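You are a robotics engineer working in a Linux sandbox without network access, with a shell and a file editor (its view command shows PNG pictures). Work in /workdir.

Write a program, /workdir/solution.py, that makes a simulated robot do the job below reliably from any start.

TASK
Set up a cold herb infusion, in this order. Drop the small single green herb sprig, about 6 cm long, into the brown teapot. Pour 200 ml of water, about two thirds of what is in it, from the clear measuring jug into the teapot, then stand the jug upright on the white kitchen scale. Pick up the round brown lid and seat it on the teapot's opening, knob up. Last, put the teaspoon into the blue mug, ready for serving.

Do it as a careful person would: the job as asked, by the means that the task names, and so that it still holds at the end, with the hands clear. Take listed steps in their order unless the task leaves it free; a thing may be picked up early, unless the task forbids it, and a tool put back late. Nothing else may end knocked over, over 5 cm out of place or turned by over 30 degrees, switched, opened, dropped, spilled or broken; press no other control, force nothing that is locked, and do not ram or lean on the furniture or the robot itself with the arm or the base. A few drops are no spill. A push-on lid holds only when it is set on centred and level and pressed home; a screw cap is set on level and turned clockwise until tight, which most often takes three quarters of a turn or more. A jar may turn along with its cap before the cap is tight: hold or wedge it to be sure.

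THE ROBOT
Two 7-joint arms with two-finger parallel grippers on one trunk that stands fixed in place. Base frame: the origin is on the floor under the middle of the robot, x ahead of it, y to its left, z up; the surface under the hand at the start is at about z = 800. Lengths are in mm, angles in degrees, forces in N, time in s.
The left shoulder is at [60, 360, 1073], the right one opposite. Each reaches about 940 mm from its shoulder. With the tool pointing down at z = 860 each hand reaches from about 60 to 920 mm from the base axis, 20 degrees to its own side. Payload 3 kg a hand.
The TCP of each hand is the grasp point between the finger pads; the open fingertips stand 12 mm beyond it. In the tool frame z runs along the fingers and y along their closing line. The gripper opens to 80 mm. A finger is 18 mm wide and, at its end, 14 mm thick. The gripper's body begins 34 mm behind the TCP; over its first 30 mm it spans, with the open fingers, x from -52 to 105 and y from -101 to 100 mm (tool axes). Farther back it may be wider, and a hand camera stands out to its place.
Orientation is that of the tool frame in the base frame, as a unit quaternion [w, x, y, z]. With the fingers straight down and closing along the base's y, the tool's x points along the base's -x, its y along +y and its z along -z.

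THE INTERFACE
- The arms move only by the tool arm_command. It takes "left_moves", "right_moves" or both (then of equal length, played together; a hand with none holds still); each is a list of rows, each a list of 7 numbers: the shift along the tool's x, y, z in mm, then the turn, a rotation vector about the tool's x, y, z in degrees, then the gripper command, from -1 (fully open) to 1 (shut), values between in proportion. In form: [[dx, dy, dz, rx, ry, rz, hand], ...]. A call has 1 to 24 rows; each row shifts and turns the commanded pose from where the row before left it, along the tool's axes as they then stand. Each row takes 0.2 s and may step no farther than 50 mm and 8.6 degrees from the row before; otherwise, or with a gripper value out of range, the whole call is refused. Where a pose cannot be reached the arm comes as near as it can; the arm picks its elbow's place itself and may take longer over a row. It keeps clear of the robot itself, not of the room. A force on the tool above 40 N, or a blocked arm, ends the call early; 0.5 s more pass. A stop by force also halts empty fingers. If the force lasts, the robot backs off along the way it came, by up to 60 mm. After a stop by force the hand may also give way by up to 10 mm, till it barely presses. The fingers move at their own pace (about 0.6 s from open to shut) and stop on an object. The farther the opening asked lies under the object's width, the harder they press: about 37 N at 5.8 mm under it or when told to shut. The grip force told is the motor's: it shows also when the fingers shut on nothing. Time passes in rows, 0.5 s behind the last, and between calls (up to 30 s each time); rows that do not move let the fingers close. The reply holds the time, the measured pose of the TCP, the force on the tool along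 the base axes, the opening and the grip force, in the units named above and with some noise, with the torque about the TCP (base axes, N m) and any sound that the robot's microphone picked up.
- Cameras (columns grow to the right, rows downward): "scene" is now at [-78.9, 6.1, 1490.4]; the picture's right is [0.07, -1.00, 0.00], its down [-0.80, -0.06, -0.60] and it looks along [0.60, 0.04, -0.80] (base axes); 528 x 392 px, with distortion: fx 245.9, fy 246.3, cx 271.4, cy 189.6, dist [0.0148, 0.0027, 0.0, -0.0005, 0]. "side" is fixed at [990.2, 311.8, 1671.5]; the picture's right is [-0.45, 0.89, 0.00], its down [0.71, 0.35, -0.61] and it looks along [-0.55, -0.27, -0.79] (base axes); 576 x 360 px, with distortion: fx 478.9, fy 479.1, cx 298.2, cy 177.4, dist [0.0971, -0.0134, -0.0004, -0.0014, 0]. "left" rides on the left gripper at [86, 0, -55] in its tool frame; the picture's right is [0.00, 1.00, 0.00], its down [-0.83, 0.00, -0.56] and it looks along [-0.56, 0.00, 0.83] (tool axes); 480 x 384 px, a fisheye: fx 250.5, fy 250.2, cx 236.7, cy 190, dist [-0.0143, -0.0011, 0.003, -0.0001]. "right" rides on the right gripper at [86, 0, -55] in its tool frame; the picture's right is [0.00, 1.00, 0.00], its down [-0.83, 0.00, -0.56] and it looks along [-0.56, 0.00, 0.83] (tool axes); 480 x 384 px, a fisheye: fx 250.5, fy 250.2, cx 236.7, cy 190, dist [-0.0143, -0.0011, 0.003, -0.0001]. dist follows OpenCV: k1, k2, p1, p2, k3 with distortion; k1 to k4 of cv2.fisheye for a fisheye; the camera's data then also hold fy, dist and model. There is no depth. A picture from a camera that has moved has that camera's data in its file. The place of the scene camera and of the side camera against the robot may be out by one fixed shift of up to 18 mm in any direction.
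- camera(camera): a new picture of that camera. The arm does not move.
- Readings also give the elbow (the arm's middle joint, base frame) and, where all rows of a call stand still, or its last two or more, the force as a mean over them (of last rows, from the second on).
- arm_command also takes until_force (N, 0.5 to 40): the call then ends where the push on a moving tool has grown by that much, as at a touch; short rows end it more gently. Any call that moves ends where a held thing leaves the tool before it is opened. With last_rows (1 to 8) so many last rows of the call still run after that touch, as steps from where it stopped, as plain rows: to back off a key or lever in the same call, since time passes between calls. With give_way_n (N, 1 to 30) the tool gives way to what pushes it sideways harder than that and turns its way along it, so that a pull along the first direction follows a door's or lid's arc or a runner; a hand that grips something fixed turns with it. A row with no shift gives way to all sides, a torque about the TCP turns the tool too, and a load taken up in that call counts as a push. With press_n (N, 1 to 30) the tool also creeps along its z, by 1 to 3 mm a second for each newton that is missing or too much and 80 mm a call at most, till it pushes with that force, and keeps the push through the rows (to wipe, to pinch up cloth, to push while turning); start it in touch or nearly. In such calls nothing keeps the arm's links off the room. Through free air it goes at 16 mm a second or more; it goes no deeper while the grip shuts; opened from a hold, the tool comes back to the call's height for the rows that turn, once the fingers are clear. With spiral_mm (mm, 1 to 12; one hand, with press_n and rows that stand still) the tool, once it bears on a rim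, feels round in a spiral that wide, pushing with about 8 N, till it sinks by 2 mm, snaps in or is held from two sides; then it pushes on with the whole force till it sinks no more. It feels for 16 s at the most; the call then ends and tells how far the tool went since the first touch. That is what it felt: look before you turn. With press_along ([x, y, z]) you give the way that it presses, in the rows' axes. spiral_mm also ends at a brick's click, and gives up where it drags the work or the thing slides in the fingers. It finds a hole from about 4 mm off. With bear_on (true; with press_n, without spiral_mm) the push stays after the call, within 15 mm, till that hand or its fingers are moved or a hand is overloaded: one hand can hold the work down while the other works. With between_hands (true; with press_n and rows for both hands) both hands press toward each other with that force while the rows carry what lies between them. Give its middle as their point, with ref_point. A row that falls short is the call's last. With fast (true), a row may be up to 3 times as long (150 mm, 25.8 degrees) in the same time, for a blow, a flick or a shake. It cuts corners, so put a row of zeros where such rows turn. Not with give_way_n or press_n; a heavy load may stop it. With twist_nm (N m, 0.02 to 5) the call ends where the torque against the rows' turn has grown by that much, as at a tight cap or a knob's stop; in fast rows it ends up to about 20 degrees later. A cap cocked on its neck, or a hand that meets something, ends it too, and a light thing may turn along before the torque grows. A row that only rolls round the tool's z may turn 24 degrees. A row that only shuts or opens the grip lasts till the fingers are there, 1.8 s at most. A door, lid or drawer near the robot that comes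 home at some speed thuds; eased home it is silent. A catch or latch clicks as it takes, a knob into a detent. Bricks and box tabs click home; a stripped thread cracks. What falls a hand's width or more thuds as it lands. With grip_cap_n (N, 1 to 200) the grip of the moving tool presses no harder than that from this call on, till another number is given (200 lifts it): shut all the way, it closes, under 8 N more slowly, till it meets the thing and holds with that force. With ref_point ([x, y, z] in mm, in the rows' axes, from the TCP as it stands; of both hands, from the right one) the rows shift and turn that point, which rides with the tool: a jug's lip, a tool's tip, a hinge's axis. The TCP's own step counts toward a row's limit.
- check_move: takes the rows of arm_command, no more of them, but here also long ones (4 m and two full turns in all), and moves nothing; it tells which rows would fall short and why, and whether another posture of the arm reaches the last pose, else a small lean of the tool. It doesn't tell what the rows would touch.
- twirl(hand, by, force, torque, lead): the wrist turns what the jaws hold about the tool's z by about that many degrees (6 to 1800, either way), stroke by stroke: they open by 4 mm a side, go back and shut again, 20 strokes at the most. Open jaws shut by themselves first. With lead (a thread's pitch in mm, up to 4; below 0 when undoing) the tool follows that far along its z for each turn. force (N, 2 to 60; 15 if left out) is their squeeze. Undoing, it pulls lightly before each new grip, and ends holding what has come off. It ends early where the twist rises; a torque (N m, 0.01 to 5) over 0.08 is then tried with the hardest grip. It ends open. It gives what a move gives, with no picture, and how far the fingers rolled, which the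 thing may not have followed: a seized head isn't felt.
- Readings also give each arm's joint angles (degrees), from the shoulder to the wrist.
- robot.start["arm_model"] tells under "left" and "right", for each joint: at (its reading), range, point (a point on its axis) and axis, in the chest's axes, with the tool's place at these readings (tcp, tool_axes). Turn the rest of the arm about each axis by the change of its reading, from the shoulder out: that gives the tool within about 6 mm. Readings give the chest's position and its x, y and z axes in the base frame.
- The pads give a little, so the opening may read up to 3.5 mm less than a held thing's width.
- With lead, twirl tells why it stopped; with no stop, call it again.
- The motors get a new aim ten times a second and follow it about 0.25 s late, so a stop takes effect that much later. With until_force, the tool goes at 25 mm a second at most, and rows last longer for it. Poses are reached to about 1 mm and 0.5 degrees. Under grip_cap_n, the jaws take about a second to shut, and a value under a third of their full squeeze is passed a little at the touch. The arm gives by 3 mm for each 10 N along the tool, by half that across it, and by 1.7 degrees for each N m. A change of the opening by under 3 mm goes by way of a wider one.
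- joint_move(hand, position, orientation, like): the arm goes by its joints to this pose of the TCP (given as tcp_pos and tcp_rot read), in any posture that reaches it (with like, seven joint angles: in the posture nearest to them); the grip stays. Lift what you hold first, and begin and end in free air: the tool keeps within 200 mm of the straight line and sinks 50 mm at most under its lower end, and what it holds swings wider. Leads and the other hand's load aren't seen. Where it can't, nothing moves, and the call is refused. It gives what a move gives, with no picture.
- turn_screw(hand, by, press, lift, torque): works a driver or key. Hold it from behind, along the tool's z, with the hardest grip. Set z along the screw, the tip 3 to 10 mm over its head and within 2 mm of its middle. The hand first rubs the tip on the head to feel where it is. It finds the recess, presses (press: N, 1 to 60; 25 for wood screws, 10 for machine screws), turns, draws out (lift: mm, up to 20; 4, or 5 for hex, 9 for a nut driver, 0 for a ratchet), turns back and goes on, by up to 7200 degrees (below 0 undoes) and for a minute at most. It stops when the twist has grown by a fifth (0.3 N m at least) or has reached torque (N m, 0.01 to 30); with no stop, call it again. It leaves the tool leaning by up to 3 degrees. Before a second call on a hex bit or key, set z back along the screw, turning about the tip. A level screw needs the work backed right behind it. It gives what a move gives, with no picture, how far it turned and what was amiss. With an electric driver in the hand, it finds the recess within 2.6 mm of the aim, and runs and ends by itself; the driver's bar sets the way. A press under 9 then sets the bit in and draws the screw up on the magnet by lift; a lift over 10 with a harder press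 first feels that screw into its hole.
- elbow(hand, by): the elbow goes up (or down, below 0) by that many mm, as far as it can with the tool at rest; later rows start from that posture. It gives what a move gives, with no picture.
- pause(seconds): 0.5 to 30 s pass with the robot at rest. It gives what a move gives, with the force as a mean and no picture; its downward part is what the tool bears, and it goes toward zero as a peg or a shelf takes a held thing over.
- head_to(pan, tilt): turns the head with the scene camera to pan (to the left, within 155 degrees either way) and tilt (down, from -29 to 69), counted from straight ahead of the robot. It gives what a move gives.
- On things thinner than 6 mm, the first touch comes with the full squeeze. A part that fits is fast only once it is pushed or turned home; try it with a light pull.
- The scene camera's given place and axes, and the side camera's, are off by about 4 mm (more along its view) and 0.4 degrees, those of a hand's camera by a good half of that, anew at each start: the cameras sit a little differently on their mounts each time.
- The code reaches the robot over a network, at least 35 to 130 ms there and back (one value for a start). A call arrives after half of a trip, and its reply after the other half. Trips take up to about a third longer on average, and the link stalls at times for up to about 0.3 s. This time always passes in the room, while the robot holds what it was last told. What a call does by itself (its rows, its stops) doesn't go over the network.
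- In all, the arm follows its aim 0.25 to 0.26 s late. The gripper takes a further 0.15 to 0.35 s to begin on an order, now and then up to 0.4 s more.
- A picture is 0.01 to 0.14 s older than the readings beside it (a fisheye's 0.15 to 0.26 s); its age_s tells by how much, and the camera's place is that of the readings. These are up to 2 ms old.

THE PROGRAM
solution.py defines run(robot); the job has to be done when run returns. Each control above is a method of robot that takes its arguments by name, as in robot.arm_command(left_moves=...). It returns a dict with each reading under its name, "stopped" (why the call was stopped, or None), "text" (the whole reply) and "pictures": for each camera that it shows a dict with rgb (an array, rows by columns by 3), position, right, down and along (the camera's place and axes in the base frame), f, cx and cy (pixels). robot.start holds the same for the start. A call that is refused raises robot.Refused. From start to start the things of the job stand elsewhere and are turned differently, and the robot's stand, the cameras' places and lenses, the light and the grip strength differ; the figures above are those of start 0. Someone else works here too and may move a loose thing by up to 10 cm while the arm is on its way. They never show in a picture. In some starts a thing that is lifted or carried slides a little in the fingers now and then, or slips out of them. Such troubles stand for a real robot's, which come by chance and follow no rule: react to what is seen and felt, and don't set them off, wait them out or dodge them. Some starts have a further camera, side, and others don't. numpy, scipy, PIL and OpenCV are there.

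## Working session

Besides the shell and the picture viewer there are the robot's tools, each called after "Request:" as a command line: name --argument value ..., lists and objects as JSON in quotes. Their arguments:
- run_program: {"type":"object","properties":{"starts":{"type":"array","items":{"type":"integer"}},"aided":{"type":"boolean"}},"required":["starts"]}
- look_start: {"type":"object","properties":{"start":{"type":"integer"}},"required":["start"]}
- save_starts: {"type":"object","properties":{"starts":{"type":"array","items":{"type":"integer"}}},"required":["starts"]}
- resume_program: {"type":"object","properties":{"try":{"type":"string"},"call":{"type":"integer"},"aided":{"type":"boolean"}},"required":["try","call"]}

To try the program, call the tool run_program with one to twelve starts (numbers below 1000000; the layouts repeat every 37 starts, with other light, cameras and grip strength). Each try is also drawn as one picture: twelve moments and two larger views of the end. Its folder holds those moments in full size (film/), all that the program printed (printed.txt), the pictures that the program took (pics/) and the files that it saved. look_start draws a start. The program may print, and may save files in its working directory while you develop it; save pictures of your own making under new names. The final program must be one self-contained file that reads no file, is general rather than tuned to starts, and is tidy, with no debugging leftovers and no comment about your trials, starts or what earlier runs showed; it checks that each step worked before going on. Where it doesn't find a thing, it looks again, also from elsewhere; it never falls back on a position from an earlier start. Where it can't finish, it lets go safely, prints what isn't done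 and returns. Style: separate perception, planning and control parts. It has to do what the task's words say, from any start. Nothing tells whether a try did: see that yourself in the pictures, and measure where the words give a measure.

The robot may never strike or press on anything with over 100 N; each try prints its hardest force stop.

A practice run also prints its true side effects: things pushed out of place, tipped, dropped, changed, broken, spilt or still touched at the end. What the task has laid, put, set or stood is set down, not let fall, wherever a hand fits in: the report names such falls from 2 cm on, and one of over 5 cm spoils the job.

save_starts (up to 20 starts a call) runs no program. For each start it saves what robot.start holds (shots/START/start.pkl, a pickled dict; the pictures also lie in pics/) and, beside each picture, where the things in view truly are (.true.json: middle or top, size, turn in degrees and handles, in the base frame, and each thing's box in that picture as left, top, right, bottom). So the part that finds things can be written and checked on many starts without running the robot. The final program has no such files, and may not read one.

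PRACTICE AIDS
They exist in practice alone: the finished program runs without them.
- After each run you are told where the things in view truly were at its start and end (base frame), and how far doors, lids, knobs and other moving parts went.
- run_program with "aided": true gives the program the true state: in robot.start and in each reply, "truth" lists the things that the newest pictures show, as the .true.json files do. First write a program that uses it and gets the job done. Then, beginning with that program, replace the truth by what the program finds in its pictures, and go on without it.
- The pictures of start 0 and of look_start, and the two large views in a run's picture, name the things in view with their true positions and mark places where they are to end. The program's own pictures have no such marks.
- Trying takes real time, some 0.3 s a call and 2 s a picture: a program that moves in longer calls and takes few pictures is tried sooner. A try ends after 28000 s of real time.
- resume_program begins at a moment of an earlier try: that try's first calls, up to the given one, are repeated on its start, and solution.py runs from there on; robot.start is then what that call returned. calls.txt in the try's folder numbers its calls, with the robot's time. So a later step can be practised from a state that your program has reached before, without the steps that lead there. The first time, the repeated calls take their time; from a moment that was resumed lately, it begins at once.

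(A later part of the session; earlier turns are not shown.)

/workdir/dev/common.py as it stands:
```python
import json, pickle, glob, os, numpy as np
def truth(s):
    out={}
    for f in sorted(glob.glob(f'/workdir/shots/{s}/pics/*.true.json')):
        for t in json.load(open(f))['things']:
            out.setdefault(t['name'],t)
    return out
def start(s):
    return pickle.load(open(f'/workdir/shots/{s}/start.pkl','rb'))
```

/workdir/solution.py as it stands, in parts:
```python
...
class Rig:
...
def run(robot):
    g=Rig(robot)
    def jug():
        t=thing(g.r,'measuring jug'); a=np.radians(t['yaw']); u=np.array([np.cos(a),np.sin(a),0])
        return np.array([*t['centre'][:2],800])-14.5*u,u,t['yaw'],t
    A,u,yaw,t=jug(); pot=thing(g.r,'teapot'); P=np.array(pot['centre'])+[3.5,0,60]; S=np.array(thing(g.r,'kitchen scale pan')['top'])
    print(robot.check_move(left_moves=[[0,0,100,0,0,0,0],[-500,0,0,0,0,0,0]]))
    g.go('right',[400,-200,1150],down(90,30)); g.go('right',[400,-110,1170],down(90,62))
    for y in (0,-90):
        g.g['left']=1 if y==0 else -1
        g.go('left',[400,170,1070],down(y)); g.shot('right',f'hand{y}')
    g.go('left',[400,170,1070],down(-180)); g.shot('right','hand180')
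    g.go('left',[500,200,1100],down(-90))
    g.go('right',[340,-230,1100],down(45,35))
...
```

View /workdir/dev/v.png

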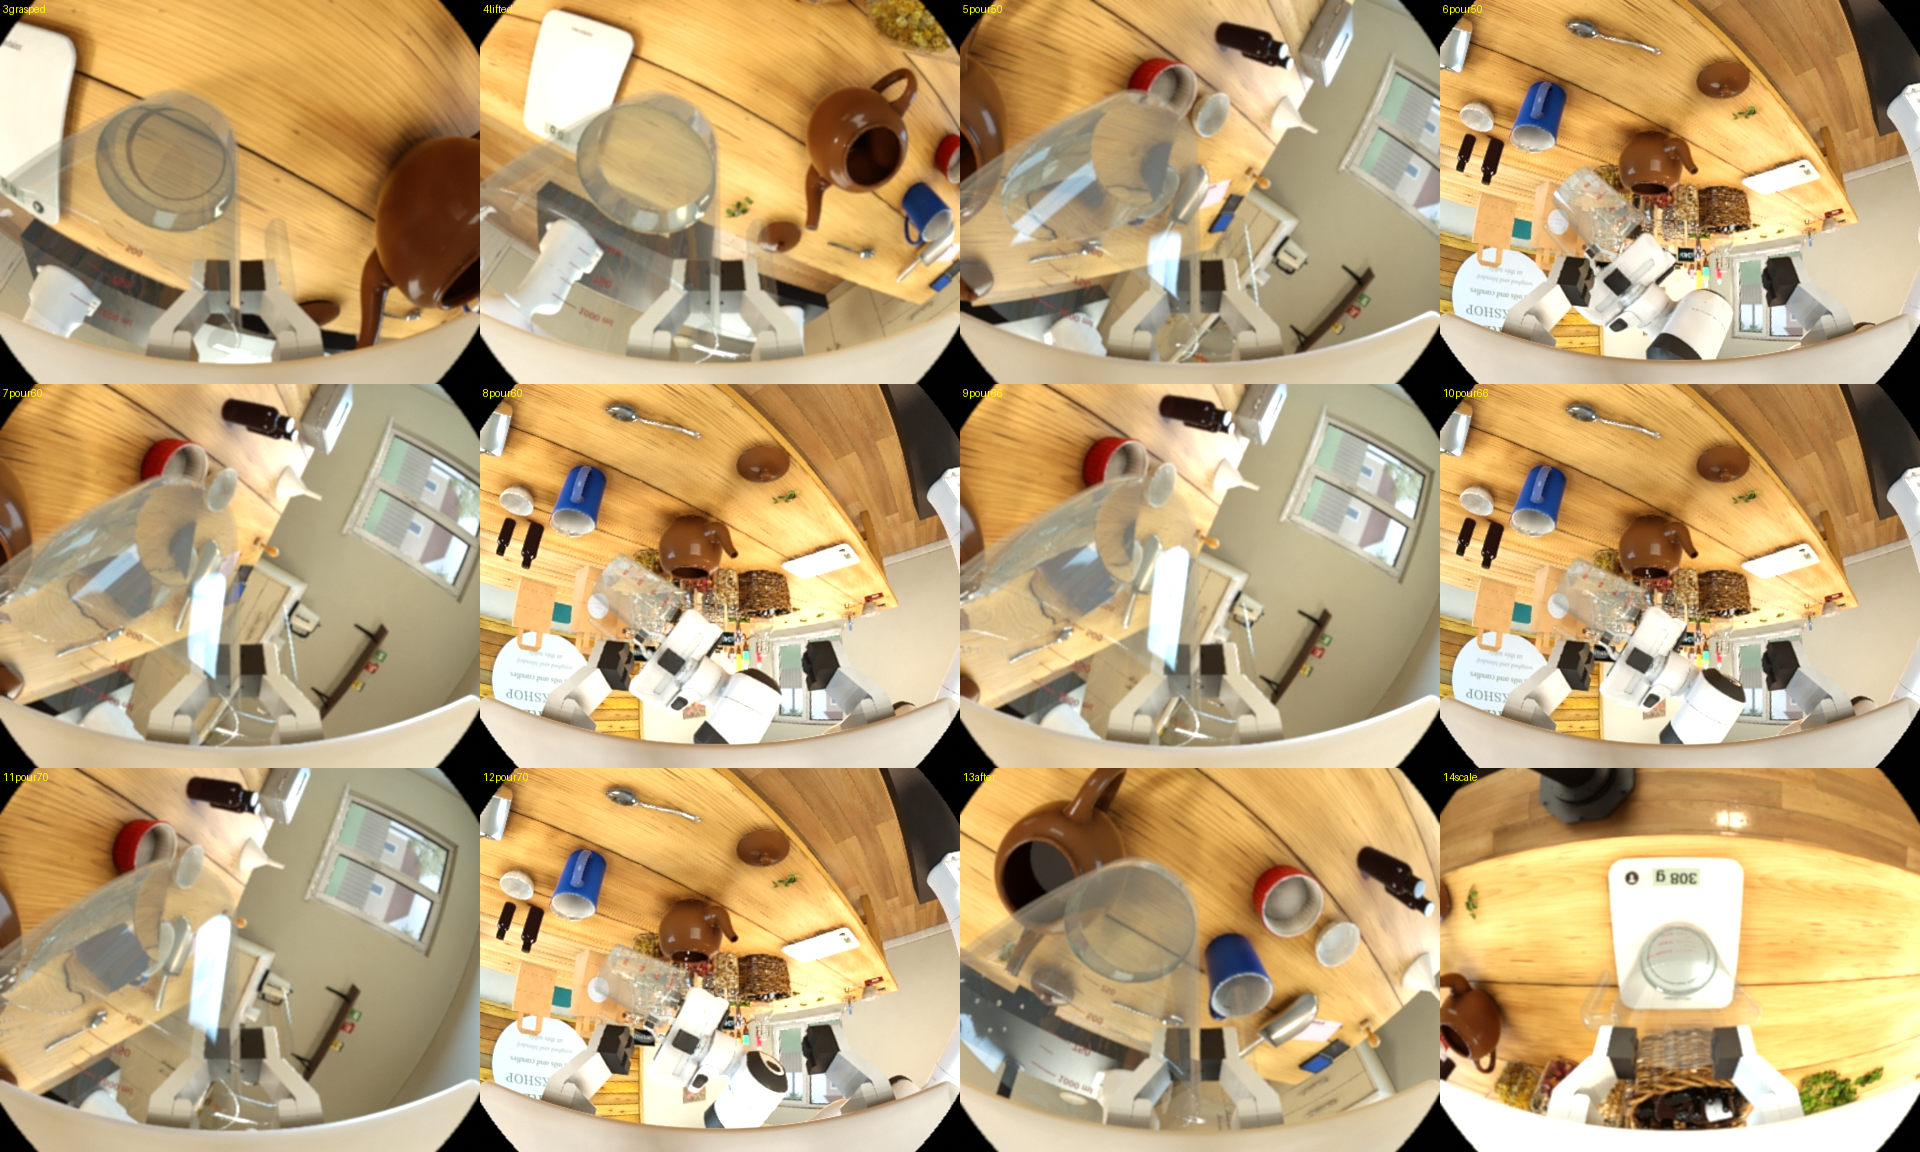

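View /workdir/dev/v2.png

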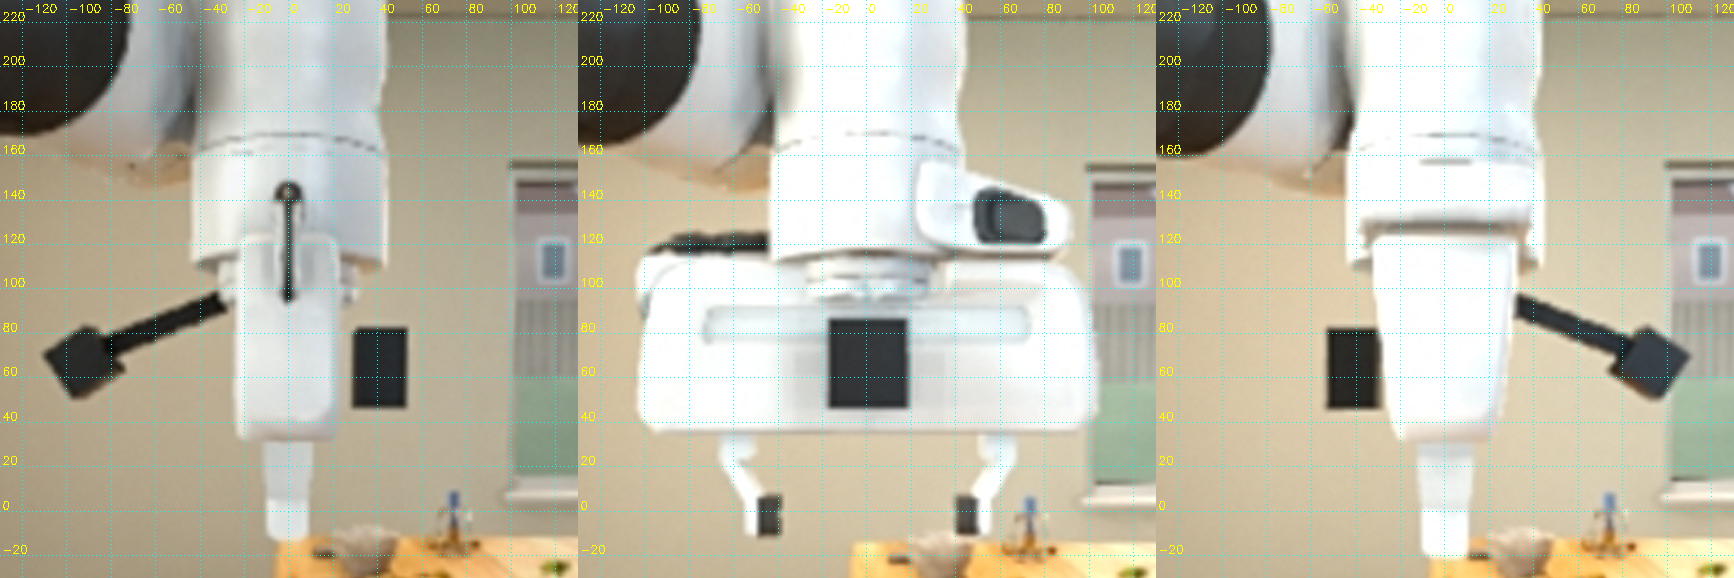

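```bash
cd /workdir/dev
cat > kin0.py <<'EOF'
import numpy as np
from scipy.spatial.transform import Rotation as Rot
from lib0 import *
from common import *
class Chain:
    def __init__(s,m,chest):
        s.at=np.array(m['at']);s.lim=np.array(m['range']);s.pt=np.array(m['point'])+chest;s.ax=np.array(m['axis']);s.ax/=np.linalg.norm(s.ax,axis=1)[:,None]
        s.tcp=np.array(m['tcp'])+chest;s.R=np.array(m['tool_axes']).T
    def fk(s,q):
        R=np.eye(3);t=np.zeros(3);P=[];A=[]
        for i in range(7):
            P.append(R@s.pt[i]+t);A.append(R@s.ax[i])
            Ri=Rot.from_rotvec(s.ax[i]*np.radians(q[i]-s.at[i])).as_matrix()
            t=t+R@(s.pt[i]-Ri@s.pt[i]);R=R@Ri
        return R@s.tcp+t,R@s.R,np.array(P),np.array(A)
    def track(s,q,p,R,w=None,pull=0,q0=None):
        q=np.array(q,float);p0,R0,_,_=s.fk(q);rv=Rot.from_matrix(R@R0.T).as_rotvec()
        n=int(max(2,np.linalg.norm(p-p0)/5,np.degrees(np.linalg.norm(rv))))
        w=np.ones(7) if w is None else w
        for i in range(1,n+3):
            f=min(1,i/n);pc,Rc,P,A=s.fk(q)
            e=np.r_[(p0+f*(p-p0)-pc)/1000,Rot.from_matrix(Rot.from_rotvec(rv*f).as_matrix()@R0@Rc.T).as_rotvec()]
            J=np.vstack([np.cross(A,(pc-P)/1000).T,A.T])*w
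            Jp=J.T@np.linalg.inv(J@J.T+1e-6*np.eye(6))
            dq=w*(Jp@e)
            if pull: dq+=(np.eye(7)-Jp@J)@np.radians(q0-q)*pull
            q+=np.degrees(dq)
        return q
if __name__=='__main__':
    st=start(13);c=Chain(st['arm_model']['left'],np.array(st['chest position']))
    Q=np.array([[32.7,43.2,4.2,60.5,6.4,63.4,-109.1],[28.5,35.9,8.2,75.9,13.2,47.4,-115.3],[23.1,31.3,14.2,87.8,22.4,33.1,-125.1],[14.0,29.9,24.9,95.7,36.4,21.6,-140.9],[1.7,31.1,39.5,99.8,57.2,14.8,-165.2],[-13.7,36.3,57.6,102.1,79.7,10.5,-195.1]])
    q=Q[0]
    for k in Q[1:]:
        p,R,_,_=c.fk(k);q=c.track(q,p,R);print(k,q.round(1))
    st=start(0);c=Chain(st['arm_model']['left'],np.array(st['chest position']))
    L=pickle.load(open('../runs/004_start0/log.pkl','rb'));q=np.array(st['left_joint angles'])
    for d in L[:9]:
        k=np.array(d['read']['left_joint angles']);p,R,_,_=c.fk(k);q=c.track(q,p,R);print(k,q.round(1),(p-d['read']['left_tcp_pos']).round(1))
EOF
python3 kin0.py
```

```text
[  28.5   35.9    8.2   75.9   13.2   47.4 -115.3] [  28.6   35.9    8.    75.9   13.4   47.4 -115.4]
[  23.1   31.3   14.2   87.8   22.4   33.1 -125.1] [  23.4   31.3   13.8   87.8   22.7   33.2 -125.3]
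[  14.    29.9   24.9   95.7   36.4   21.6 -140.9] [  14.6   29.8   24.2   95.6   37.1   21.8 -141.3]
[   1.7   31.1   39.5   99.8   57.2   14.8 -165.2] [   0.8   31.5   40.6   99.9   56.1   14.4 -164.6]
[ -13.7   36.3   57.6  102.1   79.7   10.5 -195.1] [ -15.    37.5   59.6  102.3   77.9    9.3 -194.5]
[12.8 25.6  9.7 78.9  4.7 98.  22. ] [12.9 25.6  9.6 78.9  4.7 98.  22. ] [ 0.3 -0.  -0.1]
[ 15.2  -3.1  11.5 121.7   0.5  61.7  26.7] [ 15.4  -3.1  11.3 121.7   0.5  61.7  26.7] [ 0.2  0.1 -0.3]
[ 13.4 -23.   20.8 153.1 -12.6  28.2  44.1] [ 14.3 -22.9  19.8 153.1 -13.4  28.3  44.7] [-0.  -0.9  0.4]
[ -7.5 -35.1  47.9 168.1 -24.2   4.   66. ] [ -6.6 -34.2  45.4 167.5 -31.    4.6  70.9] [-0.  -0.  -0.3]
[ 44.  -26.7 -25.2 150.7  -4.8  35.1 -21.7] [ 49.  -27.9 -30.3 150.6  -9.3  35.4 -18.4] [ 0.3 -0.4  0.3]
[ 54.4  -1.2 -31.4 119.5  -0.9  61.3 -66.6] [ 63.2  -1.3 -40.1 119.5  -1.2  61.3 -66.4] [-0.  -0.4 -0.2]
[ 49.6  -5.9 -41.3 130.4  26.   53.7 -97. ] [ 59.8  -7.2 -51.1 130.6  24.   53.  -95.6] [-0.2  0.4 -0.3]
[ 40.7  -0.6 -12.5 119.    0.3  61.5  73.2] [ 50.6  -0.6 -22.3 119.    0.2  61.5  73.3] [ 0.1 -0.5  0.3]
[ 44.5 -10.2 -18.8 142.    1.3  56.8  25.6] [ 51.4 -10.7 -25.6 142.   -0.3  56.8  26.8] [0.5 0.1 0.1]
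```

```bash
mkdir -p /workdir/dev/src && cd /workdir/dev/src && cat > a_geometry.py <<'EOF'
"""Sets up a cold herb infusion: sprig, water, lid, spoon.

The file has four parts: geometry (poses and the shapes of the things), perception (finding the
things in the hand cameras' pictures), planning (grasps and paths that are in reach and clear) and
control (moving the arms and checking each step). Lengths are in mm, angles in degrees.
"""
from collections import namedtuple
from itertools import product

import cv2
import numpy as np
from scipy import ndimage, optimize
from scipy.spatial.transform import Rotation

# ======================================================================================
# Geometry
# ======================================================================================

TABLE_Z = 800.0
X, Y, Z = np.eye(3)
DOWN = np.diag([-1.0, 1.0, -1.0])       # tool axes with the fingers pointing straight down
HAND_CAMERA = np.array([86.0, 0.0, -55.0])
FINGERTIP = 12.0

# Shapes of the things; heights count from the surface that they stand on.
POT_HEIGHT, POT_MOUTH = 119.0, 39.0
JUG_HEIGHT, JUG_RIM, JUG_FOOT, JUG_WALL_SLOPE = 145.0, 58.5, 48.0, 4.0
JUG_LIP = np.array([-72.0, 0.0, 142.0])  # jug axes: x towards the handle, z up
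LID_RADIUS, LID_EDGE_HEIGHT, LID_HEIGHT, KNOB_WIDTH = 42.5, 12.0, 40.0, 18.0
MUG_HEIGHT, MUG_RADIUS = 95.0, 39.0
SCALE_HEIGHT = 18.0
SPRIG_LENGTH, SPRIG_WIDTH = 61.0, 29.0
SPOON_TIP = 70.0                         # from the spoon's middle to either end

# Each thing as upright cylinders: (offset along its yaw, offset across, radius, height).
BULK = {
    "teapot": [(0, 0, 70, 85), (0, 0, 60, 108), (0, 0, 47, 119), (-78, 0, 18, 70),
               (-100, 0, 14, 100), (-119, 0, 11, 119), (80, 0, 11, 102), (98, 0, 11, 102),
               (113, 0, 11, 92)],
    "jug": [(0, 0, 60, 145), (-58, 0, 15, 145), (70, 0, 13, 139), (88, 0, 14, 136)],
    "lid": [(0, 0, 43, 22), (0, 0, 11, 40)],
    "mug": [(0, 0, 39, 95), (48, 0, 10, 88), (66, 0, 11, 82)],
    "scale": [(a, b, 52, 19) for a in (-65, 0, 65) for b in (-40, 40)],
    "sprig": [(-15, 0, 16, 12), (15, 0, 16, 12)],
    "spoon": [(a, 0, 9, 14) for a in range(-64, 30, 15)] + [(38, 0, 16, 12), (55, 0, 16, 12)],
}


class Thing(namedtuple("Thing", "x y yaw z", defaults=(0.0, TABLE_Z))):
    """Where a thing stands. The yaw points to the handle (teapot, jug, mug), to the bowl (spoon),
    along the stem (sprig) or away from the display (scale)."""

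    def point(self, local):
        """Base-frame position of points given in the thing's own axes."""
        return np.asarray(local, float) @ turn(Z, self.yaw).T + [self.x, self.y, self.z]

    def distance_to(self, other):
        return float(np.hypot(self.x - other.x, self.y - other.y))


def turn(axis, degrees):
    return Rotation.from_rotvec(np.radians(degrees) * np.asarray(axis, float)).as_matrix()


def heading(degrees):
    """Horizontal unit vector(s) at the given azimuth."""
    angle = np.radians(degrees)
    return np.stack([np.cos(angle), np.sin(angle), np.zeros_like(angle)], -1)


def wrap(degrees):
    return (degrees + 180.0) % 360.0 - 180.0


# A pose is a vector of 7: the TCP's position, a spin about the vertical that is not wrapped (so that
# a path knows which way round the wrist goes) and a lean from straight down as a rotation vector.
# Poses are interpolated linearly.

def make_pose(position, spin, axes=None):
    if axes is None:
        return np.array([*position, spin, 0.0, 0.0, 0.0])
    lean = Rotation.from_matrix(turn(Z, -spin) @ axes @ DOWN).as_rotvec(degrees=True)
    return np.array([*position, spin, *lean])


def tool_axes(poses):
    flat = np.reshape(poses, (-1, 7))
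    rotation = (Rotation.from_euler("z", flat[:, 3:4], degrees=True)
                * Rotation.from_rotvec(flat[:, 4:], degrees=True))
    return (rotation.as_matrix() @ DOWN).reshape(*np.shape(poses)[:-1], 3, 3)


def shifted(pose, shift):
    return pose + np.r_[shift, np.zeros(4)]


def at_height(pose, z):
    return shifted(pose, (z - pose[2]) * Z)


def subdivide(paths, step, turn_step):
    """Poses along paths (..., keys, 7) at most step and turn_step apart, without the first key."""
    parts = []
    for k in range(paths.shape[-2] - 1):
        start = paths[..., k:k + 1, :]
        change = paths[..., k + 1:k + 2, :] - start
        shift = np.linalg.norm(change[..., :3], axis=-1).max()
        swing = (np.abs(change[..., 3]) + np.linalg.norm(change[..., 4:], axis=-1)).max()
        count = int(max(1, np.ceil(shift / step), np.ceil(swing / turn_step)))
        parts.append(start + change * (np.arange(1, count + 1) / count)[:, None])
    return np.concatenate(parts, axis=-2)


EOF
cat > c_planning.py <<'EOF'
# ======================================================================================
# Planning
# ======================================================================================

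TRAVEL_Z = TABLE_Z + 200        # TCP height at which the fingers pass over all of the job's things
ELBOW_STRAIGHT = 27.0           # reading of the fourth joint at full stretch
GOOD_MARGIN, LEAST_MARGIN = 18.0, 2.0   # distance from the joint limits


class Chain:
    """Kinematics of one arm. Like the robot, it follows a path with the least joint motion."""

    def __init__(self, model, chest, chest_axes):
        self.zero = np.array(model["at"])
        self.limits = np.array(model["range"])
        self.limits[3, 0] = ELBOW_STRAIGHT
        self.points = np.array(model["point"]) @ chest_axes + chest
        axes = np.array(model["axis"]) @ chest_axes
        self.axes = axes / np.linalg.norm(axes, axis=1, keepdims=True)
        self.tcp = np.array(model["tcp"]) @ chest_axes + chest
        self.tool = (np.array(model["tool_axes"]) @ chest_axes).T

    def forward(self, joints):
        """TCP position, tool axes and each joint's point and axis, for postures (n, 7)."""
        rotation, shift = np.tile(np.eye(3), (len(joints), 1, 1)), np.zeros((len(joints), 3))
        points, axes = [], []
        for point, axis, angle in zip(self.points, self.axes, (joints - self.zero).T):
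            points.append(rotation @ point + shift)
            axes.append(rotation @ axis)
            rotation = rotation @ Rotation.from_rotvec(angle[:, None] * axis, degrees=True).as_matrix()
            shift = points[-1] - rotation @ point
        return rotation @ self.tcp + shift, rotation @ self.tool, np.stack(points, 1), np.stack(axes, 1)

    def follow(self, joints, poses):
        """Tracks paths (n, m, 7). Returns each path's least distance from a joint limit (negative if
        it is out of reach), the joints' points at every pose, and the last postures."""
        joints = np.tile(np.asarray(joints, float), (len(poses), 1))
        margin, trace = np.full(len(poses), np.inf), []
        for goal, goal_axes in zip(poses[..., :3].swapaxes(0, 1), tool_axes(poses).swapaxes(0, 1)):
            for _ in range(3):
                tcp, tool, points, axes = self.forward(joints)
                twist = Rotation.from_matrix(goal_axes @ tool.swapaxes(1, 2)).as_rotvec()
                error = np.hstack([(goal - tcp) / 1000, twist])
                jacobian = np.concatenate([np.cross(axes, (tcp[:, None] - points) / 1000), axes], 2)
                gram = jacobian.swapaxes(1, 2) @ jacobian + 1e-4 * np.eye(6)
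                step = (jacobian @ np.linalg.solve(gram, error[..., None]))[..., 0]
                joints += np.clip(np.degrees(step), -25, 25)
            room = np.minimum(joints - self.limits[:, 0], self.limits[:, 1] - joints).min(1)
            missed = np.linalg.norm(goal - tcp, axis=1)
            margin = np.minimum(margin, np.where(missed > 4, np.minimum(room, -missed), room))
            trace.append(points)
        return margin, np.stack(trace, 1), joints


def grid_points(xs, ys, zs):
    return np.array(list(product(xs, ys, zs)), float)


HAND_BODY = np.vstack([
    grid_points((-21, 0, 21), np.linspace(-101, 101, 15), (-35,)),
    grid_points((-27, 27), np.linspace(-103, 103, 11), (-68,)),
    grid_points((-32, 32), np.linspace(-104, 104, 9), (-110,)),
    grid_points((-52,), (-18, 0, 18), (-46, -82)),
    grid_points((55,), (0,), (-78,)),
    grid_points((76, 94, 110), (-18, 0, 18), (-52, -80)),
    *[48 * heading(np.arange(0, 360, 45)) + z * Z for z in (-140, -190)],
])
JUG_BODY = np.vstack([
    *[np.interp(z, (0, JUG_HEIGHT), (JUG_FOOT, JUG_RIM)) * heading(np.arange(0, 360, 20)) + z * Z
      for z in np.linspace(0, JUG_HEIGHT, 6)],
    [JUG_LIP, (0, 0, 0), (100, 0, 30), (101, 0, 80), (100, 0, 130)],
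])


def finger_points(opening):
    return np.vstack([grid_points((-9, 9), (-opening / 2 - out, opening / 2 + out), (z,))
                      for out, z in ((14, FINGERTIP), (17, -6), (27, -25))])


class Obstacles:
    """Distances to the known things, to the clutter and to any further upright cylinders."""

    def __init__(self, things, clutter, without=(), posts=()):
        self.clutter = clutter
        self.cylinders = [(*thing.point((along, across, height)), radius)
                          for name, thing in things.items() if name not in without
                          for along, across, radius, height in BULK[name]] + list(posts)

    def distance(self, points):
        points = points.astype(np.float32)
        nearest = self.clutter.distance(points)
        for x, y, top, radius in np.float32(self.cylinders):
            beside = np.hypot(points[..., 0] - x, points[..., 1] - y) - radius
            above = points[..., 2] - top
            apart = np.hypot(np.maximum(beside, 0), np.maximum(above, 0))
            nearest = np.minimum(nearest, apart + np.minimum(np.maximum(beside, above), 0))
        return nearest

    def clearance(self, poses, points):
        """Least distance of points that ride with the tool, (k, 3) or (n, k, 3), on paths (n, m, 7)."""
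        points = np.broadcast_to(points, (len(poses), *np.shape(points)[-2:]))
        placed = points[:, None] @ tool_axes(poses).swapaxes(-1, -2) + poses[..., None, :3]
        return self.distance(placed).min(axis=(1, 2))


Rating = namedtuple("Rating", "margin clearance")


def rate(arm, paths, obstacles, opening):
    """Joint margin and clearance of the arm on each path (n, keys, 7), starting where it is now."""
    paths = np.asarray(paths)
    poses = subdivide(np.concatenate([np.tile(arm.aim, (len(paths), 1, 1)), paths], 1), 60, 20)
    margin, joints, _ = arm.chain.follow(arm.joints, poses)
    clearance = np.full(len(paths), -np.inf)
    ok = margin >= LEAST_MARGIN
    if ok.any():
        poses, wrist, elbow = poses[ok], joints[ok][:, :, 5], joints[ok][:, :, 3]
        forearm = np.stack([wrist + share * (elbow - wrist) for share in (0, 0.25, 0.5)], 2)
        lowest = (poses[..., 2:3] + tool_axes(poses)[..., 2, :] @ HAND_BODY.T).min(axis=(1, 2))
        clearance[ok] = np.min([obstacles.clearance(poses, np.vstack([HAND_BODY, finger_points(opening)])),
                                obstacles.distance(forearm).min(axis=(1, 2)) - 80,
                                2 * (lowest - TABLE_Z)], axis=0)
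    return Rating(margin, clearance)


def merit(rating, good_clearance):
    """At most 2, for a path with plenty of room; it falls ever faster as room runs out."""
    shortfall = (np.clip(1 - rating.margin / GOOD_MARGIN, 0, None) ** 2 / 2
                 + np.clip(1 - rating.clearance / good_clearance, 0, None) ** 2 * 2)
    return np.where(rating.margin >= LEAST_MARGIN, 2 - shortfall, -np.inf)


def spins_like(spin, period=360):
    """All spins that equal the given one, up to the period, and that a wrist might reach."""
    return np.arange((spin + 290) % period - 290, 290, period)


def viewpoint(arm, target, distance, off_vertical=8.0, azimuth=None):
    """Pose from which the hand camera sees the target in the free middle of its picture."""
    if azimuth is None:
        away = np.asarray(target) - arm.chain.points[0]
        azimuth = np.degrees(np.arctan2(away[1], away[0]))
    axes = turn(Z, azimuth) @ turn(Y, 20 - off_vertical) @ DOWN
    sight = turn(Z, azimuth) @ turn(Y, -off_vertical) @ -Z
    return make_pose(target - distance * sight - axes @ HAND_CAMERA, azimuth, axes)


# A grasp of a thing on the table. hover is the pose high above it; local is the tool's place and axes
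# in the thing's own axes.
Grasp = namedtuple("Grasp", "arm pose opening merit clearance")


def best_grasp(arms, obstacles, options, opening, good_clearance=22.0):
    """The best of the options (pose, penalty) for any of the arms, approached from above."""
    paths = np.array([[at_height(pose, TRAVEL_Z + 40), at_height(pose, TRAVEL_Z), pose] for pose, _ in options])
    penalties = np.array([penalty for _, penalty in options])
    best = None
    for arm in arms:
        rating = rate(arm, paths, obstacles, opening)
        stretch = np.linalg.norm(paths[:, -1, :3] - arm.chain.points[0], axis=1)
        merits = merit(rating, good_clearance) - penalties - np.abs(paths[:, -1, 3] - arm.aim[3]) / 3000 - stretch / 5000
        k = int(np.argmax(merits))
        if np.isfinite(merits[k]) and (best is None or merits[k] > best.merit):
            best = Grasp(arm, paths[k, -1], opening, merits[k], rating.clearance[k])
    return best


def plan_sprig_grasp(arms, obstacles, sprig):
    place = sprig.point((0, 0, FINGERTIP + 1))
    options = [(make_pose(place, spin), (skew / 70) ** 2)
               for skew in range(-75, 90, 15) for spin in spins_like(sprig.yaw + skew, 180)]
    grasp = best_grasp(arms, obstacles, options, opening=60)
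    if grasp and abs(np.sin(np.radians(grasp.pose[3] - sprig.yaw))) > 0.4:
        return grasp._replace(opening=76)
    return grasp


def plan_lid_grasp(arms, obstacles, lid):
    place = lid.point((0, 0, LID_HEIGHT - 2))
    return best_grasp(arms, obstacles, [(make_pose(place, spin), 0) for spin in range(-210, 211, 15)], opening=44)


def plan_pot_approach(arm, obstacles, pot, low_z):
    """Spin with which the hand can look at the teapot's mouth from above and then reach down to it."""
    spins = np.arange(-180, 181, 15)
    paths = [[pot_lookout(pot, spin), make_pose((pot.x, pot.y, TRAVEL_Z), spin),
              make_pose((pot.x, pot.y, low_z), spin)] for spin in spins]
    merits = merit(rate(arm, paths, obstacles, 20), 40) - np.abs(spins - arm.aim[3]) / 3000
    return spins[np.argmax(merits)] if np.isfinite(merits.max()) else None


def pot_lookout(pot, spin):
    """Pose from which the camera sees the whole mouth past whatever the fingers hold."""
    return make_pose(np.array([pot.x, pot.y, TRAVEL_Z + 15]) + 52 * heading(spin), spin)


# ---- Pouring -------------------------------------------------------------------------
# The handle lets the full jug swivel between the pads, so the hand pinches the jug's wall just beside
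# the handle, far above the water and opposite the spout.

PINCH_BESIDE_HANDLE, PINCH_RADIUS, PINCH_HEIGHT, PINCH_OPENING = 28.0, 56.3, 124.0, 34.0
CARRY_Z = TABLE_Z + POT_HEIGHT + 25     # height of the jug's foot on its way
READY_TILT, MOST_TILT = 25.0, 80.0
LIP_BEHIND = 10.0                       # the lip stays this far behind the middle of the mouth
LIP_ABOVE = ((25, 40, 55, 65, 75), (112, 72, 40, 29, 22))   # its height over the mouth, by tilt


class JugHold:
    """One of the four ways to pinch the jug: either side of the handle, either way round."""

    def __init__(self, side, facing):
        self.side, self.facing = side, facing
        azimuth = side * PINCH_BESIDE_HANDLE
        self.spin = azimuth + facing * 90
        self.place = PINCH_RADIUS * heading(azimuth) + PINCH_HEIGHT * Z
        self.axes = turn(heading(azimuth + 90), JUG_WALL_SLOPE) @ turn(Z, self.spin) @ DOWN
        # Tipping halfway between the spout and the point opposite the pinch keeps the spout lowest
        # and halves the twist between the pads.
        self.flow = -heading(azimuth / 2)

    def jug_points(self):
        return (JUG_BODY - self.place) @ self.axes

    def upright(self, foot, yaw):
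        """Tool pose for the jug standing with its foot's middle at the given place."""
        return make_pose(foot + turn(Z, yaw) @ self.place, yaw + self.spin, turn(Z, yaw) @ self.axes)

    def pouring(self, pot, yaw, tilt):
        """Tool pose for the jug tipped by tilt with its lip over the teapot's mouth."""
        jug_axes = turn(Z, yaw) @ turn(np.cross(Z, self.flow), tilt)
        lip = (pot.point((0, 0, POT_HEIGHT + np.interp(tilt, *LIP_ABOVE)))
               - LIP_BEHIND * turn(Z, yaw) @ self.flow)
        return make_pose(lip + jug_axes @ (self.place - JUG_LIP), yaw + self.spin, jug_axes @ self.axes)

    def tilt(self, pose):
        return float(np.degrees(np.arccos((tool_axes(pose) @ self.axes.T)[2, 2])))

    def pouring_path(self, pot, yaw):
        return [self.pouring(pot, yaw, tilt) for tilt in (READY_TILT, 40, 55, 65, MOST_TILT)]


def rate_with_jug(arm, paths, holds, obstacles, carried):
    """Like rate, also for the jug itself between the keys given by the slice carried."""
    paths = np.array(paths)
    margin, clearance = rate(arm, paths, obstacles, PINCH_OPENING)
    ok = np.isfinite(clearance)
    if ok.any():
        points = np.array([hold.jug_points() for hold in holds])[ok]
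        # The jug is meant to come close to the teapot, so its distances count double.
        clearance[ok] = np.minimum(clearance[ok], 2 * obstacles.clearance(subdivide(paths[ok, carried], 50, 20), points))
    return Rating(margin, clearance)


Pour = namedtuple("Pour", "hold grasp_yaw pour_yaw margin clearance")


def plan_pour(arm, obstacles, jug, pot):
    """Chooses the pinch together with the side of the teapot to pour from."""
    foot = jug.point((0, 0, 0))
    options, paths = [], []
    for hold in (JugHold(side, facing) for side, facing in product((1, -1), repeat=2)):
        for grasp_yaw in spins_like(jug.yaw + hold.spin) - hold.spin:
            grasp = hold.upright(foot, grasp_yaw)
            approach = [at_height(grasp, TRAVEL_Z + 60), grasp, shifted(grasp, (CARRY_Z - jug.z) * Z)]
            if rate(arm, [approach], obstacles, PINCH_OPENING).margin[0] < LEAST_MARGIN:
                continue
            for pour_yaw in np.arange(-240, 241, 12) - hold.spin:
                options.append((hold, grasp_yaw, pour_yaw))
                paths.append(approach + hold.pouring_path(pot, pour_yaw))
    if not options:
        return None
    rating = rate_with_jug(arm, paths, [option[0] for option in options], obstacles, slice(2, None))
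    merits = merit(rating, 36) - np.array([abs(a - b) for _, a, b in options]) / 2500
    k = int(np.argmax(merits))
    return Pour(*options[k], rating.margin[k], rating.clearance[k]) if np.isfinite(merits[k]) else None


def plan_pour_yaw(arm, obstacles, hold, pot):
    """Chooses anew the side to pour from, with the jug already in the hand."""
    yaws = np.arange(-240, 241, 12) - hold.spin
    rating = rate_with_jug(arm, [[arm.aim] + hold.pouring_path(pot, yaw) for yaw in yaws],
                           [hold] * len(yaws), obstacles, slice(None))
    merits = merit(rating, 36) - np.abs(yaws + hold.spin - arm.aim[3]) / 2500
    return yaws[np.argmax(merits)] if np.isfinite(merits.max()) else None


def plan_jug_stand(arm, obstacles, hold, foot, display=None):
    """Yaw with which to stand the held jug at foot; the handle is kept off the scale's display."""
    yaws = np.arange(-240, 241, 12) - hold.spin
    paths = [[arm.aim, hold.upright(np.r_[foot[:2], CARRY_Z], yaw), hold.upright(foot, yaw)] for yaw in yaws]
    merits = merit(rate_with_jug(arm, paths, [hold] * len(yaws), obstacles, slice(None)), 36)
    merits -= np.abs(yaws + hold.spin - arm.aim[3]) / 2500
    if display is not None:
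        merits -= 0.3 * (np.abs(wrap(yaws - display)) < 45)
    return yaws[np.argmax(merits)] if np.isfinite(merits.max()) else None


def water_left(hold, tilt):
    """Millilitres that stay in the jug when it is tipped by tilt."""
    floor, wall = 3.0, 2.0
    up = np.cos(np.radians(tilt)) * Z - np.sin(np.radians(tilt)) * hold.flow
    heights = np.arange(floor + 0.5, JUG_HEIGHT)
    radii = np.interp(heights, (0, JUG_HEIGHT), (JUG_FOOT, JUG_RIM)) - wall
    chord = np.clip((heights * up[2] - JUG_LIP @ up) / (radii * np.sin(np.radians(tilt))), -1, 1)
    return float(np.sum(radii ** 2 * (np.arccos(chord) - chord * np.sqrt(1 - chord ** 2)))) / 1000


def tilt_leaving(hold, millilitres):
    return optimize.brentq(lambda tilt: water_left(hold, tilt) - millilitres, 20, 89)


# ---- The spoon -----------------------------------------------------------------------

SPOON_OPENING = 26.0


def spoon_grip(spoon, along, pitch, roll, spin):
    """Tool pose with the fingertips on the table astride the spoon, along mm from its middle. With a
    positive pitch the fingers point towards the bowl."""
    axes = turn(Z, spoon.yaw) @ turn(X, roll) @ turn(Y, -pitch) @ turn(Z, spin - spoon.yaw) @ DOWN
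    depth = -(finger_points(0) @ axes[2]).min()
    tips = spoon.point((along, 0, 0)) - 8 * axes[:, 2] * (1, 1, 0)
    return make_pose(tips + (depth + 0.5) * Z, spin, axes)


def plan_serving_grasp(arms, obstacles, spoon):
    """A slanted grasp near the handle's end, from which the spoon can be stood in the mug."""
    options = []
    for along, (pitch, facing) in product((-54, -46), ((32, 180), (24, 180), (38, 180), (22, 0))):
        for spin in spins_like(spoon.yaw + facing):
            options.append((spoon_grip(spoon, along, pitch, 0, spin), abs(pitch - 32) / 60 + abs(along + 54) / 100))
    return best_grasp(arms, obstacles, options, SPOON_OPENING, good_clearance=18)


def plan_shifting_grasp(arms, obstacles, spoon):
    """Any grasp that lifts a spoon out of a tight place."""
    options = [(spoon_grip(spoon, along, pitch, 0, spin), (skew / 45) ** 2 + (pitch / 70) ** 2 + abs(along + 10) / 500)
               for along, pitch, skew in product((-58, -40, -15, 8, 46), (-30, -15, 0, 15, 30), (-30, -15, 0, 15, 30))
               for spin in spins_like(spoon.yaw + skew, 180)]
    return best_grasp(arms, obstacles, options, opening=44, good_clearance=18)


def held_pose(place, axes, hold_place, hold_axes, near_spin):
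    """Tool pose that puts a held thing at place with the given axes."""
    tool = axes @ hold_axes
    spin = np.degrees(np.arctan2(-tool[0, 1], tool[1, 1]))
    return make_pose(place + axes @ hold_place, near_spin + wrap(spin - near_spin), tool)


def plan_spoon_rest(arm, obstacles, hold_place, hold_axes, region):
    """Pose that lays the held spoon on a free part of the table, turned for the serving grasp."""
    spots = grid_points(np.arange(region[0], region[1], 25), np.arange(region[2], region[3], 25), (TABLE_Z + 5,))
    room = obstacles.distance(spots)
    spots = spots[np.argsort(-np.minimum(room, 150) + 0.02 * np.linalg.norm(spots - arm.aim[:3], axis=1))[:12]]
    paths, penalties = [], []
    for spot, yaw in product(spots, range(0, 360, 30)):
        spoon = Thing(spot[0], spot[1], yaw)
        rest = held_pose(spoon.point((0, 0, 0)), turn(Z, yaw), hold_place, hold_axes, arm.aim[3])
        again = spoon_grip(spoon, -54, 32, 0, rest[3] + wrap(yaw + 180 - rest[3]))
        paths.append([at_height(rest, TRAVEL_Z), rest, at_height(rest, TRAVEL_Z), at_height(again, TRAVEL_Z), again])
        penalties.append(-min(obstacles.distance(spoon.point(np.outer((-70, 0, 70), X) + 5 * Z)).min(), 60) / 60)
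    merits = merit(rate(arm, paths, obstacles, 44), 30) - penalties
    return paths[np.argmax(merits)][1] if np.isfinite(merits.max()) else None


def spoon_in_mug(mug, azimuth, lean, hold_place, hold_axes, near_spin):
    """Tool pose with the spoon's bowl on the mug's floor and its handle leaning towards azimuth."""
    axes = turn(Z, azimuth) @ turn(Y, 90 + lean)
    tip = mug.point((0, 0, 6)) - (MUG_HEIGHT / 2 * np.tan(np.radians(lean)) - 2) * heading(azimuth)
    return held_pose(tip - SPOON_TIP * axes[:, 0], axes, hold_place, hold_axes, near_spin)


def plan_spoon_stand(arm, obstacles, mug, hold_place, hold_axes):
    """Azimuth, lean and spin with which to lower the held spoon into the mug."""
    options, paths = [], []
    for azimuth, lean in product(range(0, 360, 15), (16, 22)):
        pose = spoon_in_mug(mug, azimuth, lean, hold_place, hold_axes, 0)
        for spin in spins_like(pose[3]):
            low = pose + (spin - pose[3]) * np.eye(7)[3]
            options.append((azimuth, lean, spin))
            paths.append([shifted(low, (MUG_HEIGHT + 50) * Z), low])
    merits = merit(rate(arm, paths, obstacles, SPOON_OPENING), 16)
    merits -= np.array([abs(spin - arm.aim[3]) / 2500 + (22 - lean) / 60 for _, lean, spin in options])
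    return options[np.argmax(merits)] if np.isfinite(merits.max()) else None


EOF
cd .. && cat > plan_test.py <<'EOF'
import sys,time
exec(open('src/a_geometry.py').read()); exec(open('src/c_planning.py').read())
from common import truth,start
def things_of(t):
    def th(n,off=0,dy=0,key='centre'):
        x=t[n];p=np.array(x[key][:2])+off*heading(x['yaw']+dy)[:2];return Thing(p[0],p[1],x['yaw']+dy)
    return dict(teapot=th('teapot',3.5),jug=th('measuring jug',-14.5),lid=th('teapot lid'),mug=th('mug',-19),scale=th('kitchen scale pan',-18,90,'top'),sprig=th('marjoram sprig'),spoon=th('teaspoon'))
class Cl:
    def __init__(s,sc):
        o=np.array([sc.x-510,sc.y-350,0,0])
        s.c=np.array([(794,210,1050,40),(833,122,1051,40),(791,215,951,40),(815,115,956,55),(856,-25,1006,65),(760,370,937,105),(760,-300,846,45),(760,-390,840,40),(580,-520,840,45),(620,-525,840,45)])+o
    def distance(s,P):
        d=np.full(P.shape[:-1],500,np.float32)
        for x,y,top,r in s.c: d=np.minimum(d,np.hypot(np.maximum(np.hypot(P[...,0]-x,P[...,1]-y)-r,0),np.maximum(P[...,2]-top,0)))
        return d
class A:
    def __init__(s,st,side):
        s.side=side;s.chain=Chain(st['arm_model'][side],np.array(st['chest position']),np.array(st['chest axes']));s.joints=np.array(st[side+'_joint angles']);s.aim=make_pose(st[side+'_tcp_pos'],0)
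    def go(s,*keys):
        s.joints=s.chain.follow(s.joints,subdivide(np.array([[s.aim,*keys]]),30,10))[2][0];s.aim=keys[-1]
if __name__=='__main__':
  for s in range(37):
    st=start(s);T=things_of(truth(s));cl=Cl(T['scale']);L,R=A(st,'left'),A(st,'right');t0=time.time()
    g=plan_sprig_grasp([L,R],Obstacles(T,cl,['sprig']),T['sprig']);o='%2d sprig %s %4.0f c%3.0f'%(s,g.arm.side[0],wrap(2*(g.pose[3]-T['sprig'].yaw))/2,g.clearance);del T['sprig']
    L.go(viewpoint(L,T['jug'].point((0,0,100)),250))
    p=plan_pour(L,Obstacles(T,cl,['jug']),T['jug'],T['teapot'])
    o+=' |pour %2d %2d gs%5.0f ps%5.0f dir%5.0f m%3.0f c%3.0f'%(p.hold.side,p.hold.facing,p.grasp_yaw+p.hold.spin,p.pour_yaw+p.hold.spin,wrap(p.pour_yaw+180),p.margin,p.clearance) if p else ' none'
    T['jug']=Thing(T['scale'].x+18,T['scale'].y,0,818);L=A(st,'left')
    g=plan_lid_grasp([L,R],Obstacles(T,cl,['lid']),T['lid']);o+=' |lid %s c%3.0f'%(g.arm.side[0],g.clearance);del T['lid']
    ob=Obstacles(T,cl,['spoon']);g=plan_serving_grasp([R],ob,T['spoon']);o+=' |spoon '+('%.1f c%3.0f'%(g.merit,g.clearance) if g else 'none')
    if not g or g.clearance<10:
        g=plan_shifting_grasp([R],ob,T['spoon']);o+=' shift %.1f c%3.0f'%(g.merit,g.clearance)
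    print(o,'%.0fs'%(time.time()-t0),flush=True)
  h=JugHold(1,1);print([(t,round(water_left(h,t))) for t in range(54,82,2)])
EOF
python3 plan_test.py
```

```text
 0 sprig l    0 c 29 |pour -1 -1 gs  -31 ps  -36 dir  -98 m 30 c 40 |lid r c 25 |spoon 1.2 c 10 2s
 1 sprig l    0 c 22 |pour -1  1 gs -118 ps -204 dir  -86 m 29 c 44 |lid r c 54 |spoon 1.9 c 41 2s
 2 sprig r    0 c 19 |pour -1  1 gs  -35 ps -204 dir  -86 m 29 c 37 |lid r c 60 |spoon 1.1 c  9 shift 1.9 c 26 3s
 3 sprig l    0 c 29 |pour -1 -1 gs -126 ps  -36 dir  -98 m 31 c 26 |lid r c 26 |spoon -0.7 c -2 shift 1.7 c 15 2s
 4 sprig l    0 c 41 |pour  1 -1 gs    5 ps    0 dir -118 m 13 c 16 |lid r c 36 |spoon 1.7 c 54 2s
 5 sprig l    0 c 29 |pour  1 -1 gs   36 ps   12 dir -106 m 11 c 44 |lid l c 22 |spoon 1.1 c  8 shift 1.7 c 24 3s
 6 sprig l  -30 c 24 |pour  1 -1 gs -152 ps   12 dir -106 m 36 c 37 |lid l c 58 |spoon -5.6 c-16 shift 1.8 c 24 3s
 7 sprig l    0 c 26 |pour -1 -1 gs -208 ps  -36 dir  -98 m 26 c 40 |lid r c 58 |spoon 1.8 c 49 2s
 8 sprig l    0 c 26 |pour  1 -1 gs  -63 ps -204 dir   38 m 22 c  7 |lid r c 26 |spoon 1.9 c 30 1s
 9 sprig r  -30 c 15 |pour -1 -1 gs   55 ps  -24 dir  -86 m 15 c 44 |lid r c 30 |spoon -0.1 c  0 shift 1.6 c 15 2s
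10 sprig r    0 c 30 |pour -1  1 gs -111 ps -204 dir  -86 m 29 c 44 |lid l c 59 |spoon none shift 1.8 c 86 3s
11 sprig l  -15 c 25 |pour -1  1 gs -128 ps -204 dir  -86 m 31 c 44 |lid l c 71 |spoon none shift 1.9 c 86 3s
12 sprig l   15 c 15 |pour -1  1 gs -104 ps -216 dir  -98 m 24 c 40 |lid r c 35 |spoon 1.5 c 39 2s
13 sprig l  -30 c 21 |pour -1 -1 gs -208 ps  -36 dir  -98 m 27 c 40 |lid r c 59 |spoon 1.9 c 49 2s
14 sprig l    0 c 49 |pour -1  1 gs -118 ps -204 dir  -86 m 29 c 44 |lid r c 59 |spoon -5.5 c-16 shift 1.9 c 24 3s
15 sprig l   15 c 24 |pour -1  1 gs -131 ps -216 dir  -98 m 29 c 40 |lid r c 28 |spoon 1.8 c 15 1s
16 sprig r  -15 c  5 |pour -1 -1 gs  -38 ps  -36 dir  -98 m 30 c 40 |lid r c 29 |spoon 1.2 c  8 shift 1.9 c 20 3s
17 sprig r    0 c 68 |pour -1 -1 gs -147 ps  -36 dir  -98 m 49 c 34 |lid r c 32 |spoon -13.2 c-31 shift 1.7 c 17 3s
18 sprig l   30 c 23 |pour -1 -1 gs -208 ps  -36 dir  -98 m 26 c 40 |lid r c 58 |spoon 1.9 c 18 2s
19 sprig l    0 c 48 |pour -1 -1 gs -196 ps  -36 dir  -98 m 41 c 40 |lid l c 24 |spoon -0.2 c  0 shift 1.7 c 18 3s
20 sprig l    0 c 50 |pour -1  1 gs -130 ps -216 dir  -98 m 29 c 40 |lid r c 34 |spoon 1.6 c 54 1s
21 sprig r   30 c 22 |pour -1  1 gs   69 ps -108 dir   10 m 13 c 39 |lid r c 59 |spoon 1.5 c 14 2s
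22 sprig r    0 c 45 |pour -1 -1 gs -140 ps  -36 dir  -98 m 46 c 37 |lid r c 33 |spoon 1.9 c 30 2s
23 sprig l    0 c 37 |pour -1 -1 gs -192 ps  -36 dir  -98 m 43 c 40 |lid l c 56 |spoon 1.9 c 51 2s
24 sprig l    0 c 58 |pour  1 -1 gs  -27 ps   12 dir -106 m 14 c 21 |lid r c 55 |spoon -0.1 c  0 shift 1.8 c 15 3s
25 sprig l    0 c 10 |pour -1 -1 gs -208 ps  -36 dir  -98 m 26 c 40 |lid l c 44 |spoon -5.1 c-15 shift 1.9 c 29 3s
26 sprig l    0 c 48 |pour -1  1 gs   47 ps -192 dir  -74 m 28 c 29 |lid r c 58 |spoon -10.2 c-26 shift 1.9 c 23 3s
27 sprig l    0 c 40 |pour -1 -1 gs -127 ps  -36 dir  -98 m 45 c 29 |lid l c 52 |spoon -0.8 c -2 shift 1.8 c 19 3s
28 sprig l   45 c  9 |pour  1 -1 gs -149 ps   12 dir -106 m 28 c 43 |lid r c 57 |spoon 1.6 c 11 2s
29 sprig r    0 c 27 |pour  1 -1 gs  -45 ps    0 dir -118 m 51 c 10 |lid l c 34 |spoon 1.6 c 24 1s
30 sprig r    0 c 40 |pour -1 -1 gs -186 ps  -36 dir  -98 m 30 c 34 |lid l c 65 |spoon 1.9 c 21 2s
31 sprig l    0 c 20 |pour -1 -1 gs -213 ps  -36 dir  -98 m 22 c 40 |lid r c 31 |spoon 1.8 c 54 1s
32 sprig l    0 c 36 |pour -1  1 gs -128 ps -204 dir  -86 m 28 c 44 |lid r c 35 |spoon 1.9 c 27 1s
33 sprig r    0 c 51 |pour -1 -1 gs -205 ps  -36 dir  -98 m 31 c 40 |lid l c 19 |spoon none shift 1.9 c 26 3s
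34 sprig l  -30 c 15 |pour  1 -1 gs  -24 ps    0 dir -118 m 14 c 16 |lid l c 68 |spoon 1.6 c 54 1s
35 sprig l   15 c 32 |pour -1 -1 gs -139 ps  -36 dir  -98 m 31 c 40 |lid r c 54 |spoon -1.5 c -5 shift 1.8 c 24 2s
36 sprig r    0 c 29 |pour  1  1 gs -167 ps -168 dir -106 m 36 c 41 |lid l c 24 |spoon none shift 1.8 c 35 2s
[(54, 339), (56, 296), (58, 255), (60, 216), (62, 180), (64, 146), (66, 116), (68, 88), (70, 63), (72, 42), (74, 25), (76, 12), (78, 3), (80, 0)]
```

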